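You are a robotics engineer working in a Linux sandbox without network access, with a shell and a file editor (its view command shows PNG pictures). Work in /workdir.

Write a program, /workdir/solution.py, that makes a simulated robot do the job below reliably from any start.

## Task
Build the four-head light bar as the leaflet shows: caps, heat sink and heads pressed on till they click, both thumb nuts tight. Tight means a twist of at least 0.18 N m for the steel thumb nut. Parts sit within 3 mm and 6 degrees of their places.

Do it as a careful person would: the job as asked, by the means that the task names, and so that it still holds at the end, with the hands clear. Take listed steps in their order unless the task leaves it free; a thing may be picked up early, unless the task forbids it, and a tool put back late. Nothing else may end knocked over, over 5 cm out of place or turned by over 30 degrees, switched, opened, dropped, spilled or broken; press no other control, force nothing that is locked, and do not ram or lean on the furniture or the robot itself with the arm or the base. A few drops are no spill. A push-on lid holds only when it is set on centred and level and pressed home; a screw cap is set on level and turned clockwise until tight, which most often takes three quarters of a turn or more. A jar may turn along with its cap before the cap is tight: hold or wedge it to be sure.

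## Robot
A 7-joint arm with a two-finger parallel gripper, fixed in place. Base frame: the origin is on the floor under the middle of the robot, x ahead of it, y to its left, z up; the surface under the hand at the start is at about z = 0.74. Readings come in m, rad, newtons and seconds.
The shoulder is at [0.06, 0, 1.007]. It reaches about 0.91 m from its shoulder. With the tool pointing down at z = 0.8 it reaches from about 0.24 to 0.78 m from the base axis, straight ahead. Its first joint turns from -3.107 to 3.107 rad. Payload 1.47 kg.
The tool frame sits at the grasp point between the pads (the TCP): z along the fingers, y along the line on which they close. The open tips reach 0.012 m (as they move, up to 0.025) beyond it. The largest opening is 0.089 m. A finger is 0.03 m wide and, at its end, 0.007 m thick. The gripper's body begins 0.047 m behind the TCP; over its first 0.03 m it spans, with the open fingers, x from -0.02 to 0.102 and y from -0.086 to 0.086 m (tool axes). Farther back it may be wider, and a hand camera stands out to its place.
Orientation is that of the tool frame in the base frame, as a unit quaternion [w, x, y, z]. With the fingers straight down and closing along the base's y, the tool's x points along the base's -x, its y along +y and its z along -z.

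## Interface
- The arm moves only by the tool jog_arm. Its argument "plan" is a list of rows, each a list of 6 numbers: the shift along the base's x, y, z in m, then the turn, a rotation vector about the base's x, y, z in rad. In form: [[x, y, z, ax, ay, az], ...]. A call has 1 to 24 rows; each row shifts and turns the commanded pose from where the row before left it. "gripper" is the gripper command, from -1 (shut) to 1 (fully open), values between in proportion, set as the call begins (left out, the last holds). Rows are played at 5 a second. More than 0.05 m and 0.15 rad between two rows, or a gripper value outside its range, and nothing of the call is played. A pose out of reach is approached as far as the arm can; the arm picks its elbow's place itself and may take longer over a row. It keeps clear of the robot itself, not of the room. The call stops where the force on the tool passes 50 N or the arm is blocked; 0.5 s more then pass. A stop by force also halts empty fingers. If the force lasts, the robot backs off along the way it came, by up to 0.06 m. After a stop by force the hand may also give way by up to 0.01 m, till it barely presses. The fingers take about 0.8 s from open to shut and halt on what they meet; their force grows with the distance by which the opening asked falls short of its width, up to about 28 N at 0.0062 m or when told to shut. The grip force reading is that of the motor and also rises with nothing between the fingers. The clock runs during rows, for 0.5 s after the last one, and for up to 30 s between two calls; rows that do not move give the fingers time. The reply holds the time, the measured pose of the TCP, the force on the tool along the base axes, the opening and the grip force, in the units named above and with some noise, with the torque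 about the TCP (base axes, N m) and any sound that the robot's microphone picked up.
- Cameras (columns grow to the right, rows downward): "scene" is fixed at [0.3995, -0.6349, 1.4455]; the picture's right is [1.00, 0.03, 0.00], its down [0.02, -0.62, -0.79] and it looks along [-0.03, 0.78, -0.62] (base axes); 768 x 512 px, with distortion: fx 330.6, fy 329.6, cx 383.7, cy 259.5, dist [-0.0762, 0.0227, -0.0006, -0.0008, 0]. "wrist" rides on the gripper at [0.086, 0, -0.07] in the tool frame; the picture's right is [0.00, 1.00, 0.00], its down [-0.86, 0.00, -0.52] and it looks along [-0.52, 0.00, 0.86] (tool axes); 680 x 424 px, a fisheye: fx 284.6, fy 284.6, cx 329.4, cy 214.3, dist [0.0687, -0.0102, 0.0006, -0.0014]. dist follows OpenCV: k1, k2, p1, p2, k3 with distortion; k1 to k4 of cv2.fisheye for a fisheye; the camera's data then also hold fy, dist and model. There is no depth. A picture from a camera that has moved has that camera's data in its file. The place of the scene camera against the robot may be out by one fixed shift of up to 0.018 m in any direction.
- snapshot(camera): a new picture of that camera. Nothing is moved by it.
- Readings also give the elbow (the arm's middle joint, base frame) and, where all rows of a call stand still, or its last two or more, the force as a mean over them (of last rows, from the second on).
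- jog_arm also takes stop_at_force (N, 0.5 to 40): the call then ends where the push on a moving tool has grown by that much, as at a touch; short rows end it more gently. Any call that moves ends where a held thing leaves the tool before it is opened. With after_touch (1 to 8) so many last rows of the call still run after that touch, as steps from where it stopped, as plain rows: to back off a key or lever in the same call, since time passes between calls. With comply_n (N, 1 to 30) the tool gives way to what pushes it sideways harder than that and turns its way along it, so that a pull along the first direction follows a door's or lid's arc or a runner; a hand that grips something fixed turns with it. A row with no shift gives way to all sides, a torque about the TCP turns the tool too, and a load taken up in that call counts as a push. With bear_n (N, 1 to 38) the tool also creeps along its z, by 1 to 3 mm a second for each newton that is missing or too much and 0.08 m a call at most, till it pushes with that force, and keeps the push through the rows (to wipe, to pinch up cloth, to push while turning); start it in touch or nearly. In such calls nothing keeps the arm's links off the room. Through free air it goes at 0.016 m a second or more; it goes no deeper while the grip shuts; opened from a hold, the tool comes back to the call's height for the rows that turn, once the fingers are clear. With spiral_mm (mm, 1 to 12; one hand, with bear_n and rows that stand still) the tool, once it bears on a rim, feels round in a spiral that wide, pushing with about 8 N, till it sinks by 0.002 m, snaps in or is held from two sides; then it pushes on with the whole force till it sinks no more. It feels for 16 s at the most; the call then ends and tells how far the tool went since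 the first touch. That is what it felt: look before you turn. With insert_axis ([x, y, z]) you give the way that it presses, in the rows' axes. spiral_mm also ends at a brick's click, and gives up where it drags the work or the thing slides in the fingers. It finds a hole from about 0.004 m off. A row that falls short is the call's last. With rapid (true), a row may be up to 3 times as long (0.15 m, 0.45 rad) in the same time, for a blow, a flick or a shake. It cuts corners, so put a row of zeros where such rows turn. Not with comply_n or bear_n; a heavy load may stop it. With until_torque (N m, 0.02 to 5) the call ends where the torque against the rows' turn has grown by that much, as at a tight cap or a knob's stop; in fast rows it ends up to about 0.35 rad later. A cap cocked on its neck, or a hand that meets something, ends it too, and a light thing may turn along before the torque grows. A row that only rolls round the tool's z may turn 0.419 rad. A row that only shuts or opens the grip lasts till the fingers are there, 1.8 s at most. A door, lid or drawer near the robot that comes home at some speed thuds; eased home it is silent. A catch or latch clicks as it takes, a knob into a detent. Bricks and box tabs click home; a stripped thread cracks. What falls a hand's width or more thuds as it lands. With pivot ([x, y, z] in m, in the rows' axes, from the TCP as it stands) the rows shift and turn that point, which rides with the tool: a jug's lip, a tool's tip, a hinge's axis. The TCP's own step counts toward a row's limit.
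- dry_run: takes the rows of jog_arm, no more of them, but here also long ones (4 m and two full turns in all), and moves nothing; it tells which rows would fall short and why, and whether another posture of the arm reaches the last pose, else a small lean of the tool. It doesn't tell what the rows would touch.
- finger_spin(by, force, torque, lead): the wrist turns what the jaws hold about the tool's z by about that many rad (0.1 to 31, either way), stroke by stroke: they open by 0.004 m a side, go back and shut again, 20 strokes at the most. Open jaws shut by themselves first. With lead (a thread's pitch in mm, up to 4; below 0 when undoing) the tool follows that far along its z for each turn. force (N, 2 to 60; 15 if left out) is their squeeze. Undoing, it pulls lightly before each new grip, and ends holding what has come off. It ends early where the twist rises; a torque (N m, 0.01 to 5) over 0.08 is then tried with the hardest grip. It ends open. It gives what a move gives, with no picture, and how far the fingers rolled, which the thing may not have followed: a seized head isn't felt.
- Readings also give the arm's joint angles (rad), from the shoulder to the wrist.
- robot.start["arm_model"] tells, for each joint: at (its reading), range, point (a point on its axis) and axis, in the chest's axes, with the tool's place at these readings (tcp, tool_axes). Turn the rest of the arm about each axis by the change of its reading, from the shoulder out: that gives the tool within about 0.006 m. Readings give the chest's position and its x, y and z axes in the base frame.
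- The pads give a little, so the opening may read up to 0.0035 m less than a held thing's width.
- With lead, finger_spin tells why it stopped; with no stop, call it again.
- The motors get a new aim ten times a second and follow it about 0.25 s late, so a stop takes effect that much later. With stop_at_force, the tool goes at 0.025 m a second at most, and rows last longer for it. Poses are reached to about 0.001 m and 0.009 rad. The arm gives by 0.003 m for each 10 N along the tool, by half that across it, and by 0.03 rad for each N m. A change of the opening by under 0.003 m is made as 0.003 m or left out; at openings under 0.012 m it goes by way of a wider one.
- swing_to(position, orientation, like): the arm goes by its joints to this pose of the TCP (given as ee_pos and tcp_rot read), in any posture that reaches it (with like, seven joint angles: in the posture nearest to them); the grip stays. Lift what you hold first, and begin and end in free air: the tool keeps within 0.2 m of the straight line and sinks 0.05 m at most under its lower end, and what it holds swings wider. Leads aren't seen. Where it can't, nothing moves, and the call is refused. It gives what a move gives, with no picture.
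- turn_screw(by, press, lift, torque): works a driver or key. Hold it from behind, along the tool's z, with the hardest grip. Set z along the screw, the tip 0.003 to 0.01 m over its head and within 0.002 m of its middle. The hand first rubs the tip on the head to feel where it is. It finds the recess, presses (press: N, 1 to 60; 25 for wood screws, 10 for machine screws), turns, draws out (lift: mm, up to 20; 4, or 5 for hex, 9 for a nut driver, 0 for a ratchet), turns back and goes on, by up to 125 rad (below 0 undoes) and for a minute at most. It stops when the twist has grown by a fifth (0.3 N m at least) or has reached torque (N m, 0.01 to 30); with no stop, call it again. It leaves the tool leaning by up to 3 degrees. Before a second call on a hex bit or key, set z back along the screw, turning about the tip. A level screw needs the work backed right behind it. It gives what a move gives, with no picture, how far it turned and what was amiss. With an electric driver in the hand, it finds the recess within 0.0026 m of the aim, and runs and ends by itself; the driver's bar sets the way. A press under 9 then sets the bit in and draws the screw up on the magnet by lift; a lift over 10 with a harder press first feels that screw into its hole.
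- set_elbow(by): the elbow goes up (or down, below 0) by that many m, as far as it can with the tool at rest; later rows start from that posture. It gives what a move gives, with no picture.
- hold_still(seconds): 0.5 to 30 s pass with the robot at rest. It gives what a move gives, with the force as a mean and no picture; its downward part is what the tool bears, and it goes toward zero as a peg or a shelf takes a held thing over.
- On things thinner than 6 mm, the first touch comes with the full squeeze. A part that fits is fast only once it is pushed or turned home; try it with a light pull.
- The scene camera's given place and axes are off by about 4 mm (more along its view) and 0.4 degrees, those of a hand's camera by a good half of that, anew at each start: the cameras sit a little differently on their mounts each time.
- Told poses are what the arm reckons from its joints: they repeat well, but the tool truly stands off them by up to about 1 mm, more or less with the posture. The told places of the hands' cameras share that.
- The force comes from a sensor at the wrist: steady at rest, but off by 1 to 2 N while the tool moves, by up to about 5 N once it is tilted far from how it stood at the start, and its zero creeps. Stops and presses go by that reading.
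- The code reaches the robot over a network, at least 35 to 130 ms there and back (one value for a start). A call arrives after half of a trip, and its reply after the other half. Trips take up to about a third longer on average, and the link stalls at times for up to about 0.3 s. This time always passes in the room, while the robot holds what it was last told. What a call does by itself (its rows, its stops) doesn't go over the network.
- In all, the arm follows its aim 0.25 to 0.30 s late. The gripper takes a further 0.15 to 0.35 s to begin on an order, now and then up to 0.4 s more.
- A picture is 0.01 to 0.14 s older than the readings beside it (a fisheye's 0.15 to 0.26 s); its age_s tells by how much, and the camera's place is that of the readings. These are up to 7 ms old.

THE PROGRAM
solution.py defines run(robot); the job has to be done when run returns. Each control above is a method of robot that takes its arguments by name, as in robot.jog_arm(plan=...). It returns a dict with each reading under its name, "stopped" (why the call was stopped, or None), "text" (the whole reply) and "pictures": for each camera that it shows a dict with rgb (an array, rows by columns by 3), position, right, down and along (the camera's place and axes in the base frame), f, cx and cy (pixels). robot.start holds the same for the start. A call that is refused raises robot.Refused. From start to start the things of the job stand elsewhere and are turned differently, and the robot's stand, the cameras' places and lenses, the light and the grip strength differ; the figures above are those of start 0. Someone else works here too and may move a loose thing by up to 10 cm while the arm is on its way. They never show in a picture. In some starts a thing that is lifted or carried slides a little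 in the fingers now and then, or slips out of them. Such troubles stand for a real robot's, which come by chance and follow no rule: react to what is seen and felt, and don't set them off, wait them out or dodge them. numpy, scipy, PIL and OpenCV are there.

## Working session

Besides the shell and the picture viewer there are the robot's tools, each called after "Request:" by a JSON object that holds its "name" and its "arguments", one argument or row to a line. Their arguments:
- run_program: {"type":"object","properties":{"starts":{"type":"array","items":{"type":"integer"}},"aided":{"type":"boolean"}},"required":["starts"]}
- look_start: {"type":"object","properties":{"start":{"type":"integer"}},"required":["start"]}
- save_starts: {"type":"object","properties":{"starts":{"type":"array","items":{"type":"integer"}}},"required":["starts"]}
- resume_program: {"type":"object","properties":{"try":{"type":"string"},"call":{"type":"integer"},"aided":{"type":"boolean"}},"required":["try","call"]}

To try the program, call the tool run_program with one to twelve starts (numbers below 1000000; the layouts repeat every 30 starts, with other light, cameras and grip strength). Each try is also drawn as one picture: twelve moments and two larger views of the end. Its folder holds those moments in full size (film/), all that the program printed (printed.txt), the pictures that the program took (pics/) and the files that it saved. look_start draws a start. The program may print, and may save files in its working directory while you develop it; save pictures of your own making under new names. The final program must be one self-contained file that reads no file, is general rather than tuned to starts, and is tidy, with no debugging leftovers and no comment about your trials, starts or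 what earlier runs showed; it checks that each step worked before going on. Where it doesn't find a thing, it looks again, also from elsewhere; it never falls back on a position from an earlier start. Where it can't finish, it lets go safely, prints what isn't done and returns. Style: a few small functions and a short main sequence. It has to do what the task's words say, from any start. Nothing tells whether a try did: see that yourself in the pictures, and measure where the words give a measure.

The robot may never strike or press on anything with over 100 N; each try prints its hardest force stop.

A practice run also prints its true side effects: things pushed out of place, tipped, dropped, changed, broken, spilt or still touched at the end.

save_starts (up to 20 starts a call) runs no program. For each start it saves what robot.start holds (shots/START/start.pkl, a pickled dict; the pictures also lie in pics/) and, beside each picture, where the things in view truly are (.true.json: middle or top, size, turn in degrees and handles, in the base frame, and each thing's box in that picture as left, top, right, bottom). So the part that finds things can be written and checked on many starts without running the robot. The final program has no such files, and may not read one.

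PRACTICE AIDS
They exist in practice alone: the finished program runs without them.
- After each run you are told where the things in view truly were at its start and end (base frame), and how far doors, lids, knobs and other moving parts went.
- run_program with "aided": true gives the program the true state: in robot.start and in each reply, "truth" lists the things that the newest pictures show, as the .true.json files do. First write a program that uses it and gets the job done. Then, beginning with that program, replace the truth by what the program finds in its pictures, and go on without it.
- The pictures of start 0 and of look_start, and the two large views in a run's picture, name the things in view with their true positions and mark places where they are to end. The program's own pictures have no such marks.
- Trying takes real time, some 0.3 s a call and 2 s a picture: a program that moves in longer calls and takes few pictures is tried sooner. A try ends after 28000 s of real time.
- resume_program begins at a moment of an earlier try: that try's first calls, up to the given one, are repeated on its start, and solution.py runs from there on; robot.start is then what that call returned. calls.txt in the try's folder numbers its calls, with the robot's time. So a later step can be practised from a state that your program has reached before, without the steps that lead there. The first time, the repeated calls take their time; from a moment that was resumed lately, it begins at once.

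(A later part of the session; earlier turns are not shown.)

Request:
{"name": "run_program", "arguments": {
  "starts": [326,331,332,334,337,339,342,345,349,352,357],
  "aided": false
}}

```text
start 326: the program ran to its end; ended at 1359 s after 612 calls; force stops 0; side effects: none; picture: runs/031_start326/film.png
truly, at the start (base frame, m): white spacer sleeve middle [0.061, 0.469, 0.754], turned 163.0 degrees; white spacer sleeve middle [0.135, 0.342, 0.754], turned 5.0 degrees; white spacer sleeve middle [0.306, 0.278, 0.754], turned 19.0 degrees; white spacer sleeve middle [0.189, 0.576, 0.754], turned 15.0 degrees; tilt motor middle [0.277, 0.718, 0.757], turned 4.0 degrees; tilt motor middle [0.137, 0.787, 0.757], turned 144.0 degrees; small control board middle [0.06, 0.577, 0.746], turned -15.0 degrees; long bar cover middle [0.508, 0.478, 0.776], turned -45.0 degrees; blue stud cap middle [0.535, -0.001, 0.747], turned 12.0 degrees; blue stud cap middle [0.249, 0.298, 0.747], turned 38.0 degrees; blue stud cap middle [0.696, 0.075, 0.747], turned 10.0 degrees; blue stud cap middle [0.634, 0.091, 0.747], turned -21.0 degrees; heat sink middle [0.472, 0.096, 0.749], turned -124.0 degrees; steel thumb nut middle [0.432, 0.145, 0.747], turned 176.0 degrees; steel thumb nut middle [0.12, 0.425, 0.747], turned -59.0 degrees; pixel head middle [0.689, 0.17, 0.765], turned -11.0 degrees
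truly, at the end (base frame, m): long bar cover middle [0.379, 0.379, 0.812], turned -45.0 degrees; steel thumb nut middle [0.231, 0.525, 0.837], turned -138.0 degrees; pixel head middle [0.488, 0.268, 0.857], turned 45.0 degrees; pixel head middle [0.415, 0.342, 0.857], turned -135.0 degrees; pixel head middle [0.268, 0.488, 0.857], turned -45.0 degrees; pixel head middle [0.342, 0.415, 0.857], turned 45.0 degrees; short bar chassis middle [0.378, 0.378, 0.793], turned -45.0 degrees; peg strip middle [0.23, 0.378, 0.748], turned -45.0 degrees; light bar leaflet middle [0.633, 0.645, 0.873], turned -42.0 degrees
The light bar is built.

start 331: the program ran to its end; ended at 1244 s after 534 calls; force stops 0; side effects: none; picture: runs/031_start331/film.png
truly, at the start (base frame, m): white spacer sleeve middle [0.445, 0.381, 0.754], turned 87.0 degrees; white spacer sleeve middle [0.389, 0.32, 0.754], turned -85.0 degrees; white spacer sleeve middle [0.441, 0.315, 0.754], turned 47.0 degrees; white spacer sleeve middle [0.445, -0.145, 0.754], turned -27.0 degrees; tilt motor middle [0.641, 0.389, 0.757], turned 11.0 degrees; tilt motor middle [0.404, 0.474, 0.757], turned -115.0 degrees; small control board middle [0.599, 0.531, 0.746], turned 150.0 degrees; long bar cover middle [0.687, 0.036, 0.776], turned -89.0 degrees; blue stud cap middle [0.377, 0.235, 0.747], turned 164.0 degrees; blue stud cap middle [0.428, -0.233, 0.747], turned -120.0 degrees; blue stud cap middle [0.393, -0.117, 0.747], turned 174.0 degrees; blue stud cap middle [0.423, -0.082, 0.747], turned -43.0 degrees; heat sink middle [0.447, 0.03, 0.749], turned -178.0 degrees; steel thumb nut middle [0.542, 0.34, 0.747], turned -88.0 degrees; steel thumb nut middle [0.414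, -0.041, 0.747], turned -103.0 degrees; pixel head middle [0.535, -0.273, 0.765], turned -113.0 degrees
truly, at the end (base frame, m): long bar cover middle [0.536, 0.05, 0.812], turned -90.0 degrees; steel thumb nut middle [0.535, 0.258, 0.837], turned -180.0 degrees; steel thumb nut middle [0.535, -0.158, 0.837], turned -6.0 degrees; pixel head middle [0.535, -0.105, 0.857], turned -90.0 degrees; pixel head middle [0.535, -0.001, 0.857], turned -90.0 degrees; pixel head middle [0.535, 0.205, 0.857], turned 90.0 degrees; pixel head middle [0.535, 0.103, 0.857], turned 0.0 degrees; short bar chassis middle [0.535, 0.05, 0.793], turned -90.0 degrees; peg strip middle [0.43, 0.155, 0.748], turned -90.0 degrees; light bar leaflet middle [0.872, 0.001, 0.873], turned -88.0 degrees
The light bar is built.

start 332: the program ran to its end; ended at 1488 s after 664 calls; force stops 0; side effects: none; picture: runs/031_start332/film.png
truly, at the start (base frame, m): white spacer sleeve middle [0.449, 0.103, 0.754], turned 58.0 degrees; white spacer sleeve middle [0.426, 0.151, 0.747], turned -175.0 degrees; white spacer sleeve middle [0.401, 0.083, 0.754], turned -100.0 degrees; white spacer sleeve middle [0.405, 0.401, 0.754], turned 64.0 degrees; tilt motor middle [0.415, 0.491, 0.757], turned -137.0 degrees; tilt motor middle [0.492, 0.608, 0.757], turned -123.0 degrees; small control board middle [0.646, 0.635, 0.746], turned 147.0 degrees; long bar cover middle [0.68, 0.253, 0.776], turned -95.0 degrees; blue stud cap middle [0.439, -0.047, 0.747], turned 96.0 degrees; blue stud cap middle [0.527, -0.208, 0.747], turned 115.0 degrees; blue stud cap middle [0.634, -0.129, 0.747], turned 77.0 degrees; blue stud cap middle [0.412, 0.119, 0.747], turned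 139.0 degrees; heat sink middle [0.349, 0.377, 0.749], turned -49.0 degrees; steel thumb nut middle [0.38, 0.012, 0.747], turned 46.0 degrees; steel thumb nut middle [0.43, -0.187, 0.747], turned -58.0 degrees; pixel head middle [0.419, -0.111, 0.765], turned 119.0 degrees
truly, at the end (base frame, m): long bar cover middle [0.536, 0.151, 0.812], turned -90.0 degrees; steel thumb nut middle [0.535, 0.358, 0.837], turned -32.0 degrees; steel thumb nut middle [0.535, -0.058, 0.837], turned -54.0 degrees; pixel head middle [0.535, 0.202, 0.857], turned 90.0 degrees; pixel head middle [0.535, 0.099, 0.857], turned 180.0 degrees; pixel head middle [0.535, 0.306, 0.857], turned 0.0 degrees; pixel head middle [0.534, -0.005, 0.857], turned -90.0 degrees; short bar chassis middle [0.535, 0.15, 0.793], turned -90.0 degrees; peg strip middle [0.421, 0.251, 0.748], turned -88.0 degrees; light bar leaflet middle [0.925, 0.195, 0.873], turned -92.0 degrees
A setback: the motor is no longer where it was.
The light bar is built.

start 334: the program ran to its end; ended at 1394 s after 660 calls; force stops 0; side effects: none; picture: runs/031_start334/film.png
truly, at the start (base frame, m): white spacer sleeve middle [0.363, -0.054, 0.754], turned 153.0 degrees; white spacer sleeve middle [0.425, 0.339, 0.754], turned -160.0 degrees; white spacer sleeve middle [0.43, -0.186, 0.754], turned 110.0 degrees; white spacer sleeve middle [0.349, 0.104, 0.754], turned 173.0 degrees; tilt motor middle [0.521, 0.381, 0.757], turned -2.0 degrees; tilt motor middle [0.638, 0.455, 0.757], turned -92.0 degrees; small control board middle [0.841, 0.307, 0.746], turned -88.0 degrees; long bar cover middle [0.708, 0.02, 0.776], turned -93.0 degrees; blue stud cap middle [0.43, -0.229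, 0.747], turned -172.0 degrees; blue stud cap middle [0.366, 0.248, 0.747], turned -96.0 degrees; blue stud cap middle [0.388, -0.142, 0.747], turned -111.0 degrees; blue stud cap middle [0.381, 0.121, 0.747], turned 98.0 degrees; heat sink middle [0.421, 0.277, 0.749], turned -33.0 degrees; steel thumb nut middle [0.412, 0.044, 0.747], turned 171.0 degrees; steel thumb nut middle [0.391, -0.277, 0.747], turned -23.0 degrees; pixel head middle [0.633, -0.307, 0.765], turned 98.0 degrees
truly, at the end (base frame, m): long bar cover middle [0.536, 0.05, 0.812], turned -90.0 degrees; steel thumb nut middle [0.535, 0.258, 0.837], turned -101.0 degrees; steel thumb nut middle [0.535, -0.158, 0.837], turned -11.0 degrees; pixel head middle [0.535, 0.102, 0.857], turned 90.0 degrees; pixel head middle [0.535, -0.002, 0.857], turned 1.0 degrees; pixel head middle [0.535, 0.205, 0.857], turned 0.0 degrees; pixel head middle [0.535, -0.105, 0.857], turned -90.0 degrees; short bar chassis middle [0.535, 0.05, 0.793], turned -90.0 degrees; peg strip middle [0.43, 0.155, 0.748], turned -90.0 degrees; light bar leaflet middle [0.904, -0.016, 0.873], turned -91.0 degrees
A setback: the board slipped out.
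A setback: the heat sink slipped out.
The light bar is built.

start 337: the program ran to its end; ended at 1255 s after 555 calls; force stops 0; side effects: none; picture: runs/031_start337/film.png
truly, at the start (base frame, m): white spacer sleeve middle [0.242, 0.479, 0.754], turned 160.0 degrees; white spacer sleeve middle [0.399, 0.185, 0.76], turned 28.0 degrees; white spacer sleeve middle [0.262, 0.336, 0.754], turned 138.0 degrees; white spacer sleeve middle [0.213, 0.365, 0.754], turned 171.0 degrees; tilt motor middle [0.281, 0.726, 0.757], turned 98.0 degrees; tilt motor middle [0.188, 0.665, 0.757], turned -63.0 degrees; small control board middle [0.039, 0.549, 0.746], turned -108.0 degrees; long bar cover middle [0.548, 0.407, 0.776], turned -45.0 degrees; blue stud cap middle [0.52, 0.555, 0.747], turned -37.0 degrees; blue stud cap middle [0.643, -0.043, 0.747], turned -57.0 degrees; blue stud cap middle [0.425, 0.087, 0.747], turned -57.0 degrees; blue stud cap middle [0.67, 0.027, 0.747], turned 161.0 degrees; heat sink middle [0.464, 0.159, 0.749], turned 92.0 degrees; steel thumb nut middle [0.269, 0.521, 0.747], turned -157.0 degrees; steel thumb nut middle [0.723, 0.179, 0.747], turned 174.0 degrees; pixel head middle [0.863, 0.163, 0.765], turned 172.0 degrees
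truly, at the end (base frame, m): long bar cover middle [0.45, 0.308, 0.812], turned -45.0 degrees; steel thumb nut middle [0.302, 0.455, 0.837], turned 95.0 degrees; pixel head middle [0.339, 0.417, 0.857], turned -135.0 degrees; pixel head middle [0.559, 0.198, 0.857], turned 45.0 degrees; pixel head middle [0.412, 0.344, 0.857], turned -135.0 degrees; pixel head middle [0.486, 0.271, 0.857], turned 135.0 degrees; short bar chassis middle [0.449, 0.307, 0.793], turned -45.0 degrees; peg strip middle [0.342, 0.202, 0.748], turned -30.0 degrees; light bar leaflet middle [0.661, 0.62, 0.873], turned -48.0 degrees
The light bar is built.

start 339: the program ran to its end; ended at 1216 s after 533 calls; force stops 0; side effects: none; picture: runs/031_start339/film.png
truly, at the start (base frame, m): white spacer sleeve middle [0.478, 0.467, 0.754], turned 36.0 degrees; white spacer sleeve middle [0.48, 0.538, 0.754], turned -88.0 degrees; white spacer sleeve middle [0.371, 0.104, 0.754], turned -46.0 degrees; tilt motor middle [0.396, 0.456, 0.757], turned 0.0 degrees; tilt motor middle [0.581, 0.639, 0.757], turned -27.0 degrees; long bar cover middle [0.671, 0.194, 0.776], turned -91.0 degrees; blue stud cap middle [0.421, 0.098, 0.747], turned 110.0 degrees; blue stud cap middle [0.347, -0.05, 0.747], turned -75.0 degrees; blue stud cap middle [0.694, -0.067, 0.747], turned 18.0 degrees; blue stud cap middle [0.361, -0.212, 0.747], turned 178.0 degrees; heat sink middle [0.375, 0.003, 0.749], turned -170.0 degrees; steel thumb nut middle [0.361, 0.188, 0.747], turned -125.0 degrees; steel thumb nut middle [0.37, 0.321, 0.747], turned 84.0 degrees; pixel head middle [0.648, -0.326, 0.765], turned -147.0 degrees; pixel head middle [0.597, -0.093, 0.765],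 turned 6.0 degrees; pixel head middle [0.561, -0.244, 0.765], turned -128.0 degrees
truly, at the end (base frame, m): long bar cover middle [0.535, 0.2, 0.812], turned -90.0 degrees; steel thumb nut middle [0.535, -0.008, 0.837], turned 172.0 degrees; steel thumb nut middle [0.535, 0.408, 0.837], turned 10.0 degrees; pixel head middle [0.535, 0.148, 0.857], turned -89.0 degrees; pixel head middle [0.535, 0.355, 0.857], turned 91.0 degrees; pixel head middle [0.535, 0.045, 0.857], turned -90.0 degrees; pixel head middle [0.535, 0.252, 0.857], turned -180.0 degrees; short bar chassis middle [0.535, 0.2, 0.793], turned -90.0 degrees; peg strip middle [0.43, 0.305, 0.748], turned -90.0 degrees
The light bar is built.

start 342: the program ran to its end; ended at 1325 s after 592 calls; force stops 0; side effects: none; picture: runs/031_start342/film.png
truly, at the start (base frame, m): white spacer sleeve middle [0.276, 0.225, 0.754], turned -161.0 degrees; white spacer sleeve middle [0.44, 0.279, 0.754], turned 101.0 degrees; white spacer sleeve middle [0.281, -0.041, 0.754], turned -174.0 degrees; white spacer sleeve middle [0.68, 0.047, 0.754], turned 51.0 degrees; tilt motor middle [0.648, 0.413, 0.757], turned -1.0 degrees; tilt motor middle [0.397, 0.408, 0.757], turned -157.0 degrees; small control board middle [0.539, 0.322, 0.746], turned -4.0 degrees; long bar cover middle [0.571, 0.005, 0.776], turned -91.0 degrees; blue stud cap middle [0.268, -0.303, 0.747], turned -25.0 degrees; blue stud cap middle [0.337, -0.017, 0.747], turned -37.0 degrees; blue stud cap middle [0.263, 0.079, 0.747], turned -100.0 degrees; blue stud cap middle [0.418, -0.368, 0.747], turned -55.0 degrees; heat sink middle [0.346, -0.131, 0.749], turned -49.0 degrees; steel thumb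 nut middle [0.248, -0.206, 0.747], turned -52.0 degrees; steel thumb nut middle [0.334, 0.26, 0.747], turned 40.0 degrees; pixel head middle [0.322, -0.223, 0.765], turned 90.0 degrees
truly, at the end (base frame, m): long bar cover middle [0.436, 0.0, 0.812], turned -90.0 degrees; steel thumb nut middle [0.435, 0.208, 0.837], turned -33.0 degrees; pixel head middle [0.435, 0.053, 0.857], turned -90.0 degrees; pixel head middle [0.435, 0.155, 0.857], turned 90.0 degrees; pixel head middle [0.435, -0.155, 0.857], turned 180.0 degrees; pixel head middle [0.435, -0.052, 0.857], turned -180.0 degrees; short bar chassis middle [0.435, 0.0, 0.793], turned -90.0 degrees; peg strip middle [0.33, 0.105, 0.748], turned -90.0 degrees; light bar leaflet middle [0.832, 0.064, 0.873], turned -87.0 degrees
A setback: the thumb nut is no longer where it was.
The light bar is built.

start 345: the program ran to its end; ended at 1300 s after 551 calls; force stops 0; side effects: none; picture: runs/031_start345/film.png
truly, at the start (base frame, m): white spacer sleeve middle [0.418, 0.177, 0.754], turned 137.0 degrees; white spacer sleeve middle [0.497, 0.188, 0.754], turned 146.0 degrees; white spacer sleeve middle [0.402, 0.467, 0.754], turned -48.0 degrees; white spacer sleeve middle [0.405, 0.242, 0.754], turned -128.0 degrees; tilt motor middle [0.521, 0.504, 0.757], turned -174.0 degrees; tilt motor middle [0.587, 0.695, 0.757], turned 81.0 degrees; small control board middle [0.638, 0.542, 0.746], turned -6.0 degrees; long bar cover middle [0.719, 0.193, 0.776], turned -91.0 degrees; blue stud cap middle [0.465, 0.121, 0.747], turned -111.0 degrees; blue stud cap middle [0.505, 0.149, 0.747], turned 60.0 degrees; blue stud cap middle [0.495, -0.106, 0.747], turned -31.0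 degrees; blue stud cap middle [0.446, 0.042, 0.747], turned -77.0 degrees; heat sink middle [0.426, 0.122, 0.749], turned 98.0 degrees; steel thumb nut middle [0.4, -0.049, 0.747], turned -13.0 degrees; steel thumb nut middle [0.467, 0.432, 0.747], turned -49.0 degrees; pixel head middle [0.788, -0.18, 0.765], turned -43.0 degrees
truly, at the end (base frame, m): long bar cover middle [0.585, 0.201, 0.812], turned -90.0 degrees; steel thumb nut middle [0.585, -0.008, 0.837], turned -28.0 degrees; steel thumb nut middle [0.585, 0.408, 0.837], turned 159.0 degrees; pixel head middle [0.585, 0.355, 0.857], turned 0.0 degrees; pixel head middle [0.585, 0.252, 0.857], turned -180.0 degrees; pixel head middle [0.585, 0.045, 0.857], turned 90.0 degrees; pixel head middle [0.585, 0.148, 0.857], turned -90.0 degrees; short bar chassis middle [0.585, 0.2, 0.793], turned -90.0 degrees; peg strip middle [0.48, 0.305, 0.748], turned -90.0 degrees; light bar leaflet middle [0.949, 0.28, 0.873], turned -77.0 degrees
The light bar is built.

start 349: the program ran to its end; ended at 1615 s after 748 calls; force stops 0; side effects: none; picture: runs/031_start349/film.png
truly, at the start (base frame, m): white spacer sleeve middle [0.472, -0.005, 0.754], turned -137.0 degrees; white spacer sleeve middle [0.756, 0.277, 0.754], turned -24.0 degrees; white spacer sleeve middle [0.463, -0.128, 0.754], turned -15.0 degrees; white spacer sleeve middle [0.497, -0.07, 0.754], turned 101.0 degrees; tilt motor middle [0.624, 0.313, 0.757], turned 93.0 degrees; tilt motor middle [0.477, 0.314, 0.757], turned -56.0 degrees; small control board middle [0.735, 0.336, 0.746], turned 77.0 degrees; long bar cover middle [0.762, -0.011, 0.776], turned -92.0 degrees; blue stud cap middle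 [0.388, -0.184, 0.747], turned -117.0 degrees; blue stud cap middle [0.497, -0.107, 0.747], turned 163.0 degrees; blue stud cap middle [0.48, -0.297, 0.747], turned 45.0 degrees; blue stud cap middle [0.407, 0.148, 0.747], turned 56.0 degrees; heat sink middle [0.416, 0.046, 0.749], turned -109.0 degrees; steel thumb nut middle [0.443, -0.059, 0.747], turned 176.0 degrees; steel thumb nut middle [0.533, -0.283, 0.747], turned 147.0 degrees; pixel head middle [0.594, -0.387, 0.765], turned 112.0 degrees
truly, at the end (base frame, m): long bar cover middle [0.584, 0.001, 0.812], turned -90.0 degrees; steel thumb nut middle [0.585, 0.208, 0.837], turned -156.0 degrees; pixel head middle [0.585, -0.052, 0.857], turned -180.0 degrees; pixel head middle [0.585, 0.155, 0.857], turned -90.0 degrees; pixel head middle [0.585, 0.052, 0.857], turned -90.0 degrees; pixel head middle [0.585, -0.155, 0.857], turned -180.0 degrees; short bar chassis middle [0.585, 0.0, 0.793], turned -90.0 degrees; peg strip middle [0.48, 0.105, 0.748], turned -90.0 degrees; light bar leaflet middle [0.984, 0.013, 0.873], turned -85.0 degrees
A setback: the sleeve slipped out.
A setback: the head isn't home.
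A setback: the head doesn't go into its place.
The light bar is built.

start 352: the program ran to its end; ended at 1738 s after 727 calls; force stops 0; side effects: none; picture: runs/031_start352/film.png
truly, at the start (base frame, m): white spacer sleeve middle [0.781, 0.287, 0.754], turned -112.0 degrees; white spacer sleeve middle [0.373, 0.04, 0.754], turned -160.0 degrees; white spacer sleeve middle [0.379, 0.272, 0.754], turned 81.0 degrees; white spacer sleeve middle [0.366, 0.234, 0.754], turned -37.0 degrees; tilt motor middle [0.42, 0.529, 0.757], turned 76.0 degrees; tilt motor middle [0.652, 0.482, 0.757], turned 81.0 degrees; small control board middle [0.552, 0.533, 0.746], turned -90.0 degrees; long bar cover middle [0.67, 0.166, 0.776], turned -89.0 degrees; blue stud cap middle [0.36, 0.193, 0.747], turned 45.0 degrees; blue stud cap middle [0.353, -0.048, 0.747], turned 38.0 degrees; blue stud cap middle [0.655, -0.139, 0.747], turned 143.0 degrees; blue stud cap middle [0.514, -0.343, 0.747], turned -117.0 degrees; heat sink middle [0.357, -0.007, 0.749], turned -23.0 degrees; steel thumb nut middle [0.359, 0.329, 0.747], turned 41.0 degrees; steel thumb nut middle [0.421, 0.116, 0.747], turned 142.0 degrees; pixel head middle [0.422, -0.031, 0.765], turned -76.0 degrees
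truly, at the end (base frame, m): long bar cover middle [0.533, 0.151, 0.812], turned -90.0 degrees; steel thumb nut middle [0.535, 0.358, 0.837], turned -44.0 degrees; pixel head middle [0.535, 0.305, 0.857], turned 89.0 degrees; pixel head middle [0.534, 0.098, 0.857], turned 0.0 degrees; pixel head middle [0.534, -0.005, 0.857], turned -180.0 degrees; pixel head middle [0.535, 0.202, 0.857], turned 90.0 degrees; short bar chassis middle [0.534, 0.15, 0.793], turned -90.0 degrees; peg strip middle [0.43, 0.255, 0.748], turned -90.0 degrees; light bar leaflet middle [0.924, 0.118, 0.873], turned -90.0 degrees
A setback: the sleeve is no longer where it was.
The light bar is built.

start 357: the program ran to its end; ended at 1660 s after 743 calls; force stops 0; side effects: none; picture: runs/031_start357/film.png
truly, at the start (base frame, m): white spacer sleeve middle [0.58, 0.5, 0.754], turned -167.0 degrees; white spacer sleeve middle [0.451, -0.082, 0.754], turned 50.0 degrees; white spacer sleeve middle [0.394, 0.292, 0.754], turned -51.0 degrees; white spacer sleeve middle [0.528, 0.39, 0.754], turned 48.0 degrees; tilt motor middle [0.389, 0.378, 0.757], turned -80.0 degrees; tilt motor middle [0.428, 0.497, 0.757], turned 139.0 degrees; small control board middle [0.619, 0.409, 0.746], turned -129.0 degrees; long bar cover middle [0.696, 0.064, 0.776], turned -88.0 degrees; blue stud cap middle [0.563, -0.173, 0.747], turned 160.0 degrees; blue stud cap middle [0.383, -0.004, 0.747], turned -64.0 degrees; blue stud cap middle [0.353, 0.184, 0.747], turned -123.0 degrees; blue stud cap middle [0.418, 0.028, 0.747], turned 138.0 degrees; heat sink middle [0.418, 0.09, 0.749], turned 122.0 degrees; steel thumb nut middle [0.466, 0.406, 0.747], turned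 -32.0 degrees; steel thumb nut middle [0.387, -0.102, 0.747], turned -22.0 degrees; pixel head middle [0.404, -0.189, 0.765], turned -180.0 degrees
truly, at the end (base frame, m): long bar cover middle [0.535, 0.101, 0.812], turned -90.0 degrees; steel thumb nut middle [0.534, 0.308, 0.837], turned -131.0 degrees; steel thumb nut middle [0.535, -0.108, 0.837], turned -13.0 degrees; pixel head middle [0.535, -0.055, 0.857], turned 180.0 degrees; pixel head middle [0.534, 0.256, 0.857], turned 180.0 degrees; pixel head middle [0.535, 0.048, 0.857], turned 0.0 degrees; pixel head middle [0.535, 0.152, 0.857], turned 90.0 degrees; short bar chassis middle [0.535, 0.1, 0.793], turned -90.0 degrees; peg strip middle [0.43, 0.205, 0.748], turned -90.0 degrees; light bar leaflet middle [0.918, 0.175, 0.873], turned -89.0 degrees
A setback: the sleeve is no longer where it was.
A setback: the head doesn't go into its place.
The light bar is built.
```

```bash
cd /workdir && cmp solution.py tmp/solution_031.py && cmp solution.py runs/031_start337/solution.py && echo same && ls runs/031_start337/film && python - <<'EOF'
from PIL import Image, ImageDraw
import glob
starts=[326,331,332,334,337,339,342,345,349,352,357]
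W=Image.new('RGB',(3*640,4*400))
for i,s in enumerate(starts):
    f=sorted(glob.glob(f'/workdir/runs/031_start{s}/film/*.png'))[-1]
    im=Image.open(f).convert('RGB'); w,h=im.size
    im=im.crop((int(w*.15),int(h*.15),int(w*.85),int(h*.85))).resize((640,400),Image.LANCZOS)
    ImageDraw.Draw(im).text((5,5),str(s),fill='yellow'); W.paste(im,(i%3*640,i//3*400))
W.save('/workdir/tmp/ends031.png')
EOF
```

```text
same
00_0s.png
01_37s.png
02_94s.png
03_121s.png
04_171s.png
05_241s.png
06_357s.png
07_491s.png
08_731s.png
09_919s.png
10_1092s.png
11_1255s.png
```

View /workdir/tmp/ends031.png

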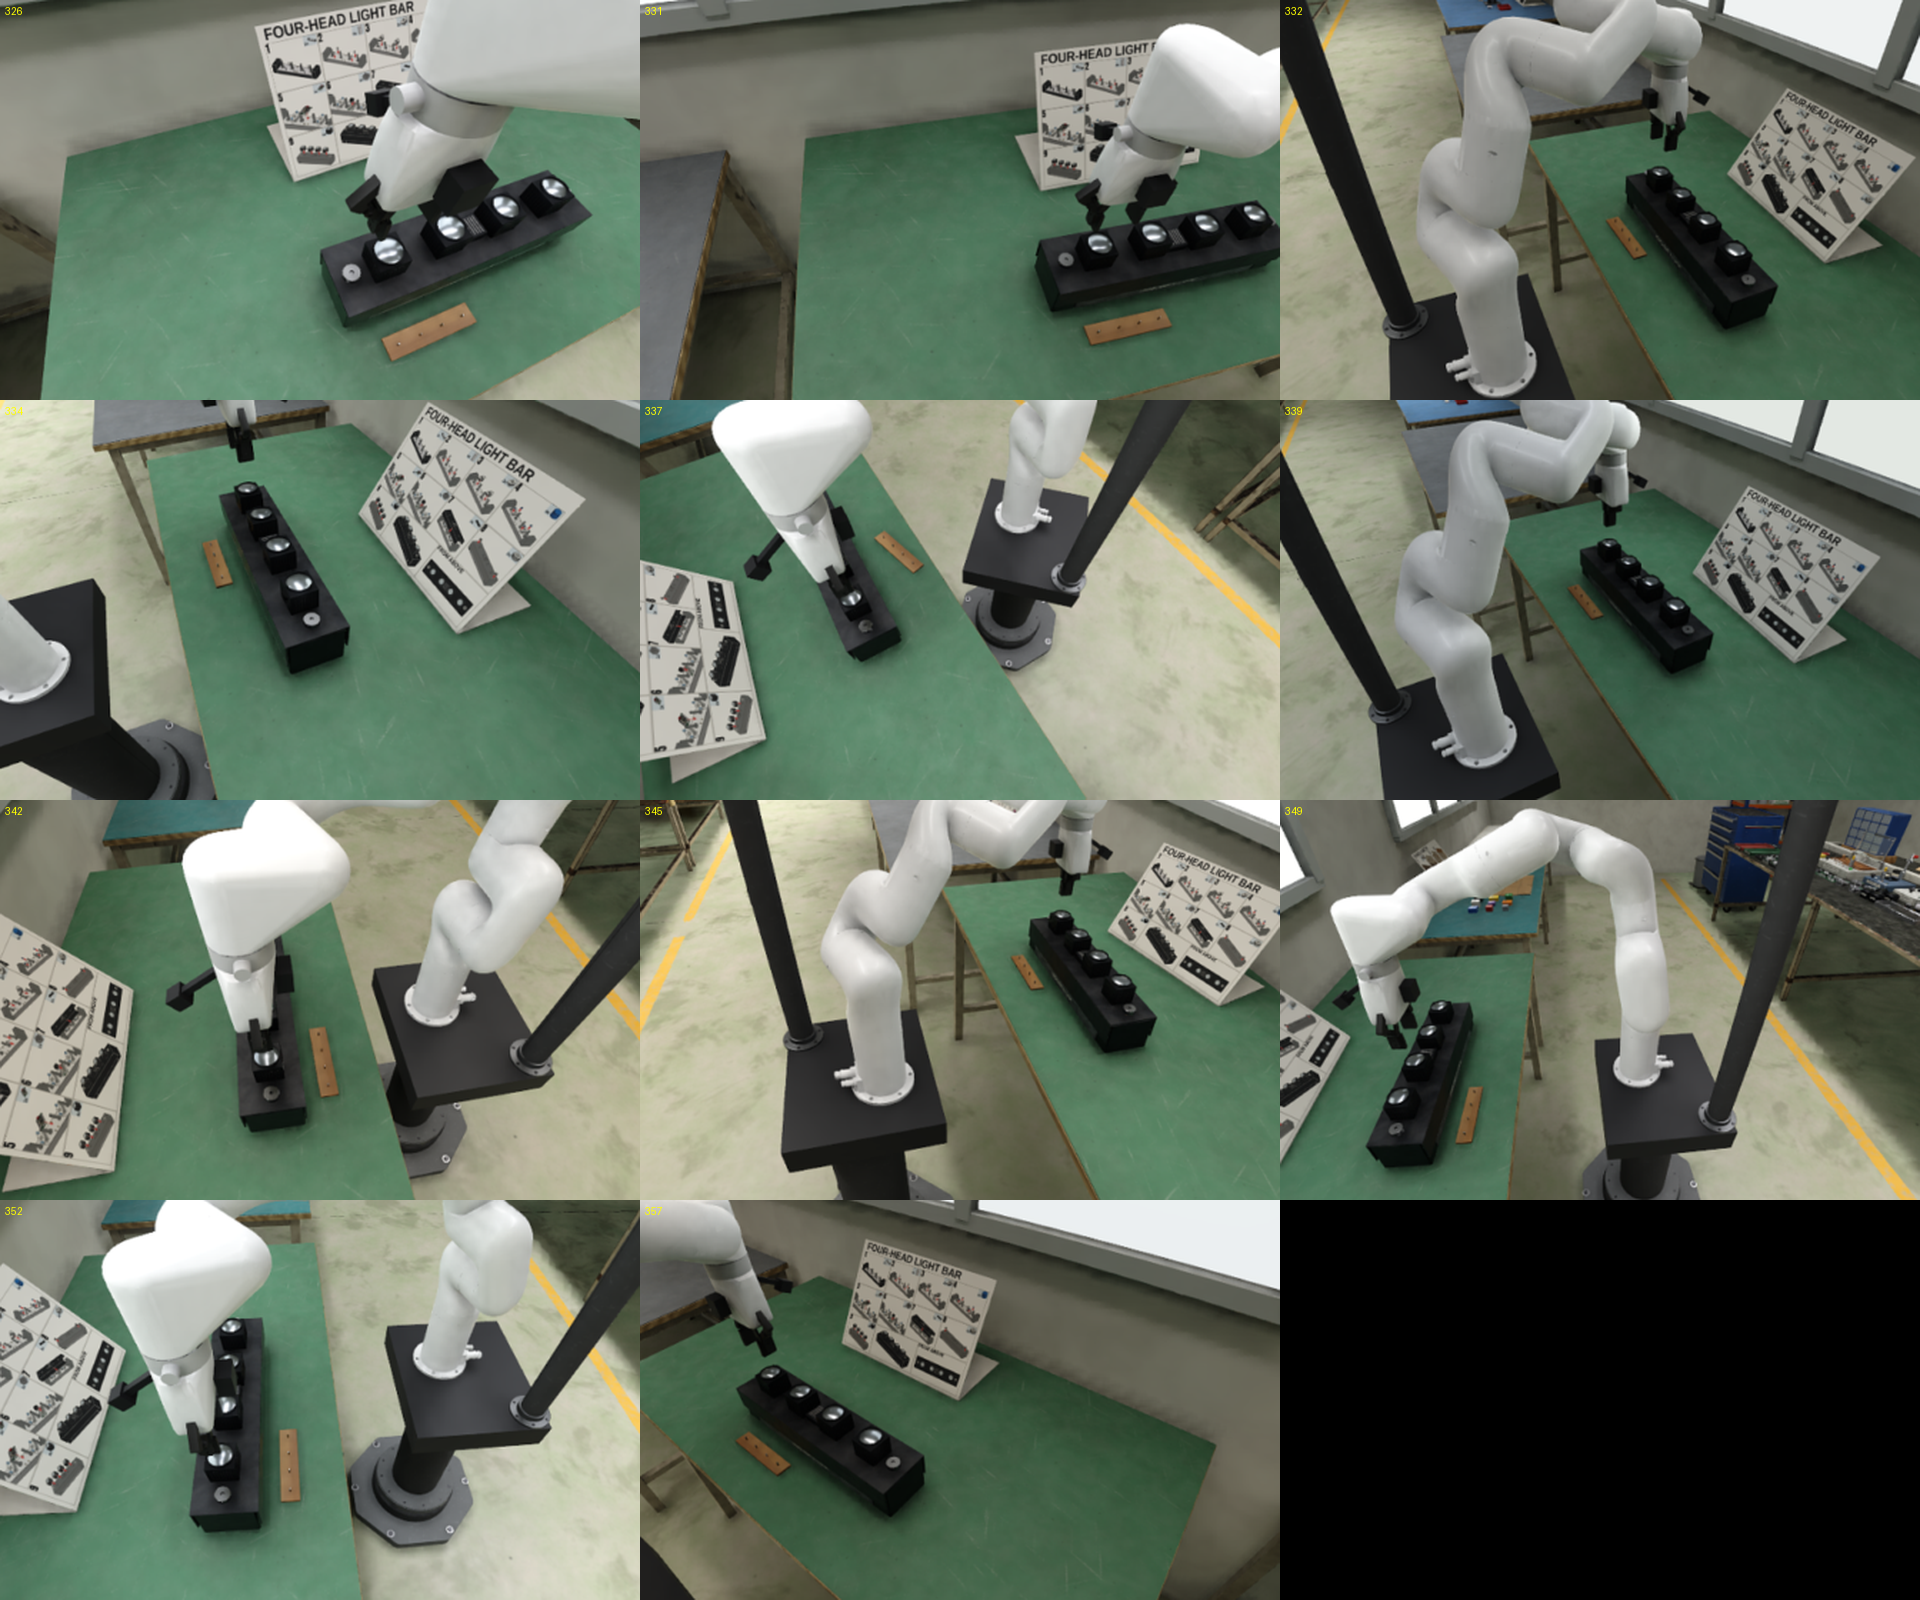

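View /workdir/runs/031_start337/film.png

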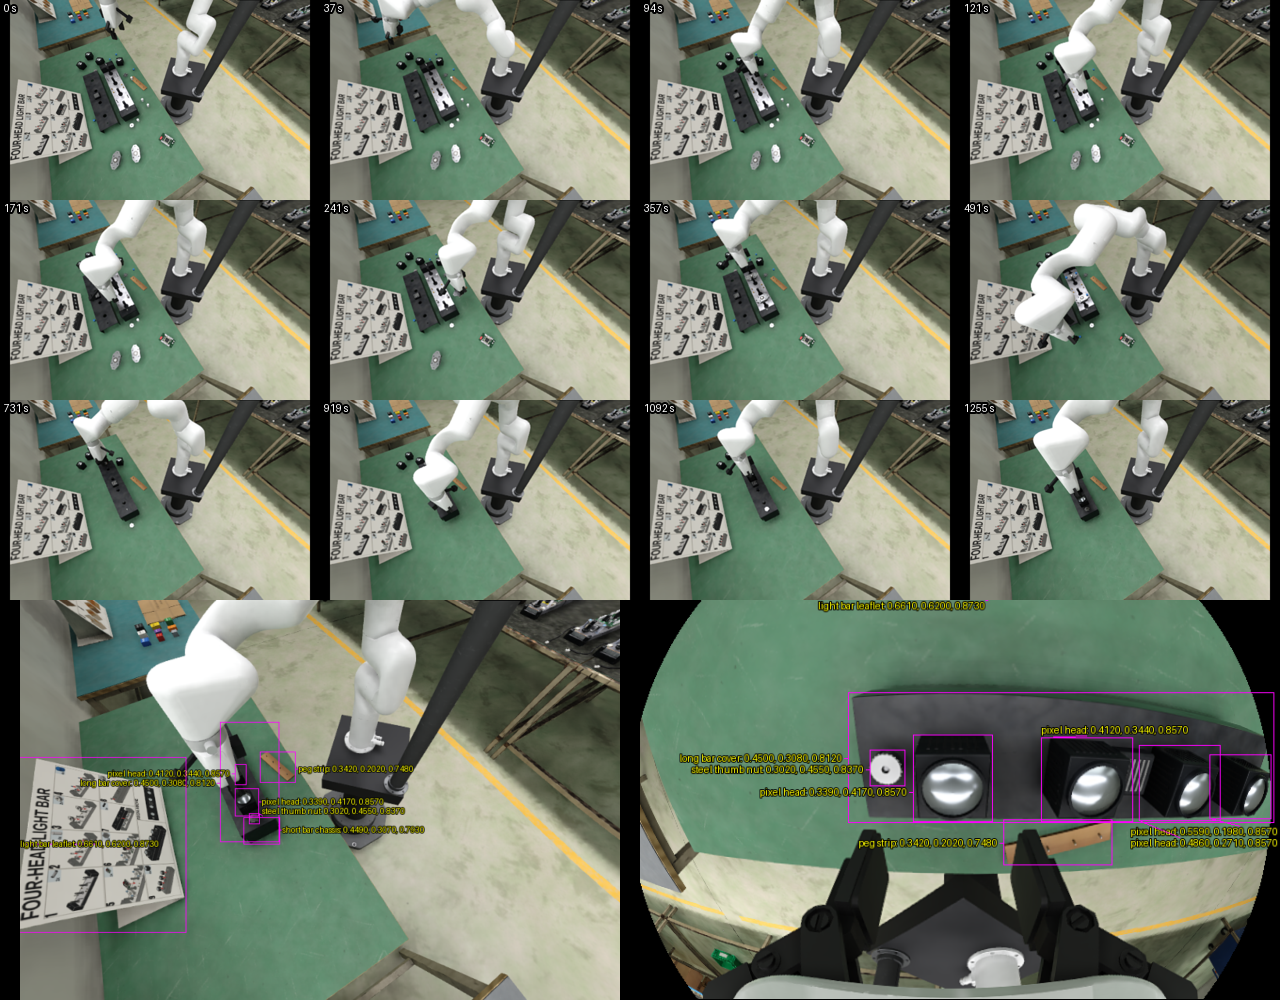

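View /workdir/runs/031_start349/film.png

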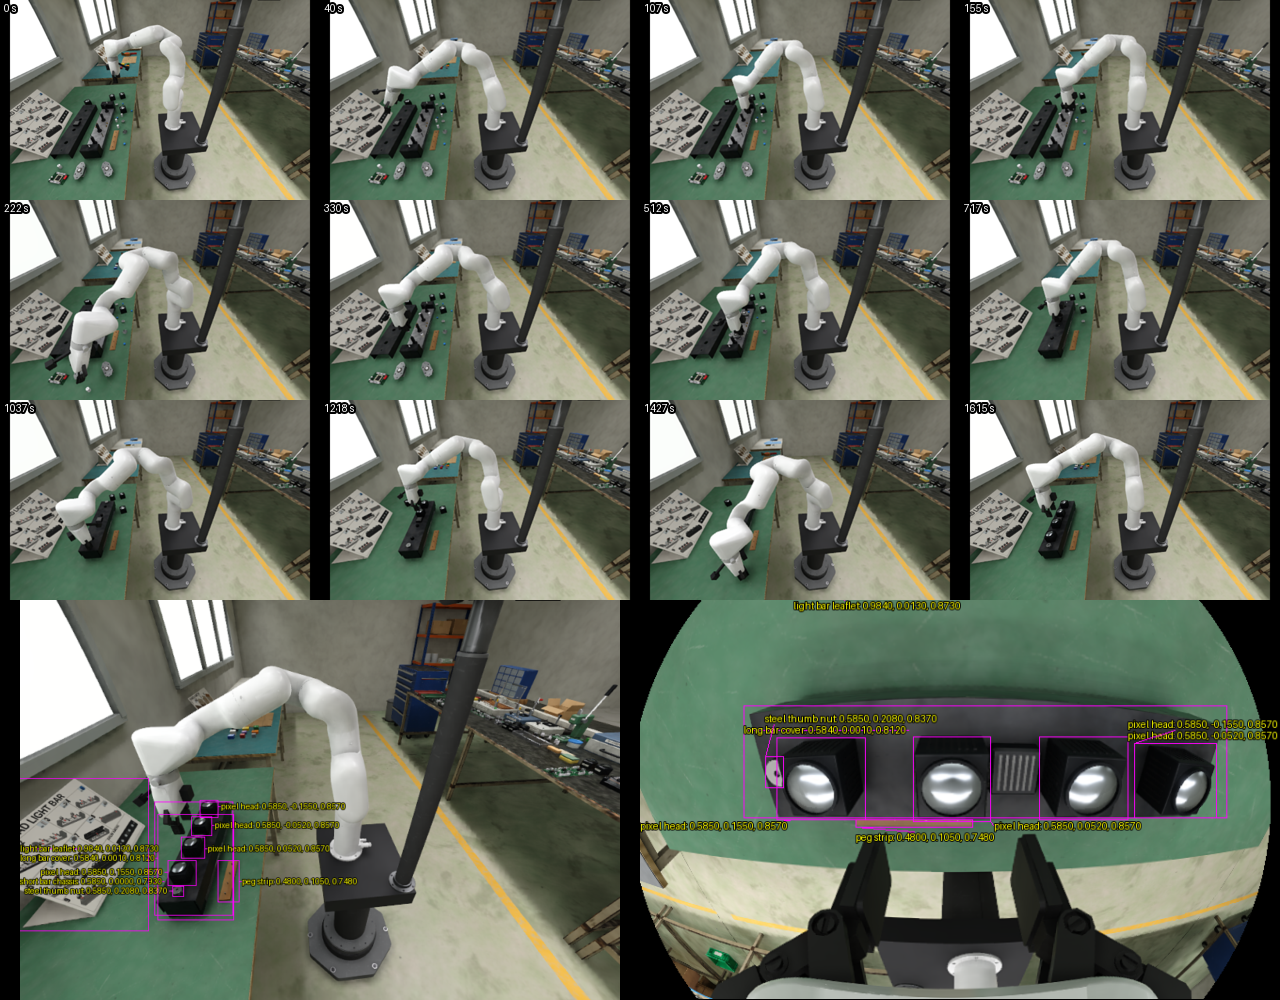

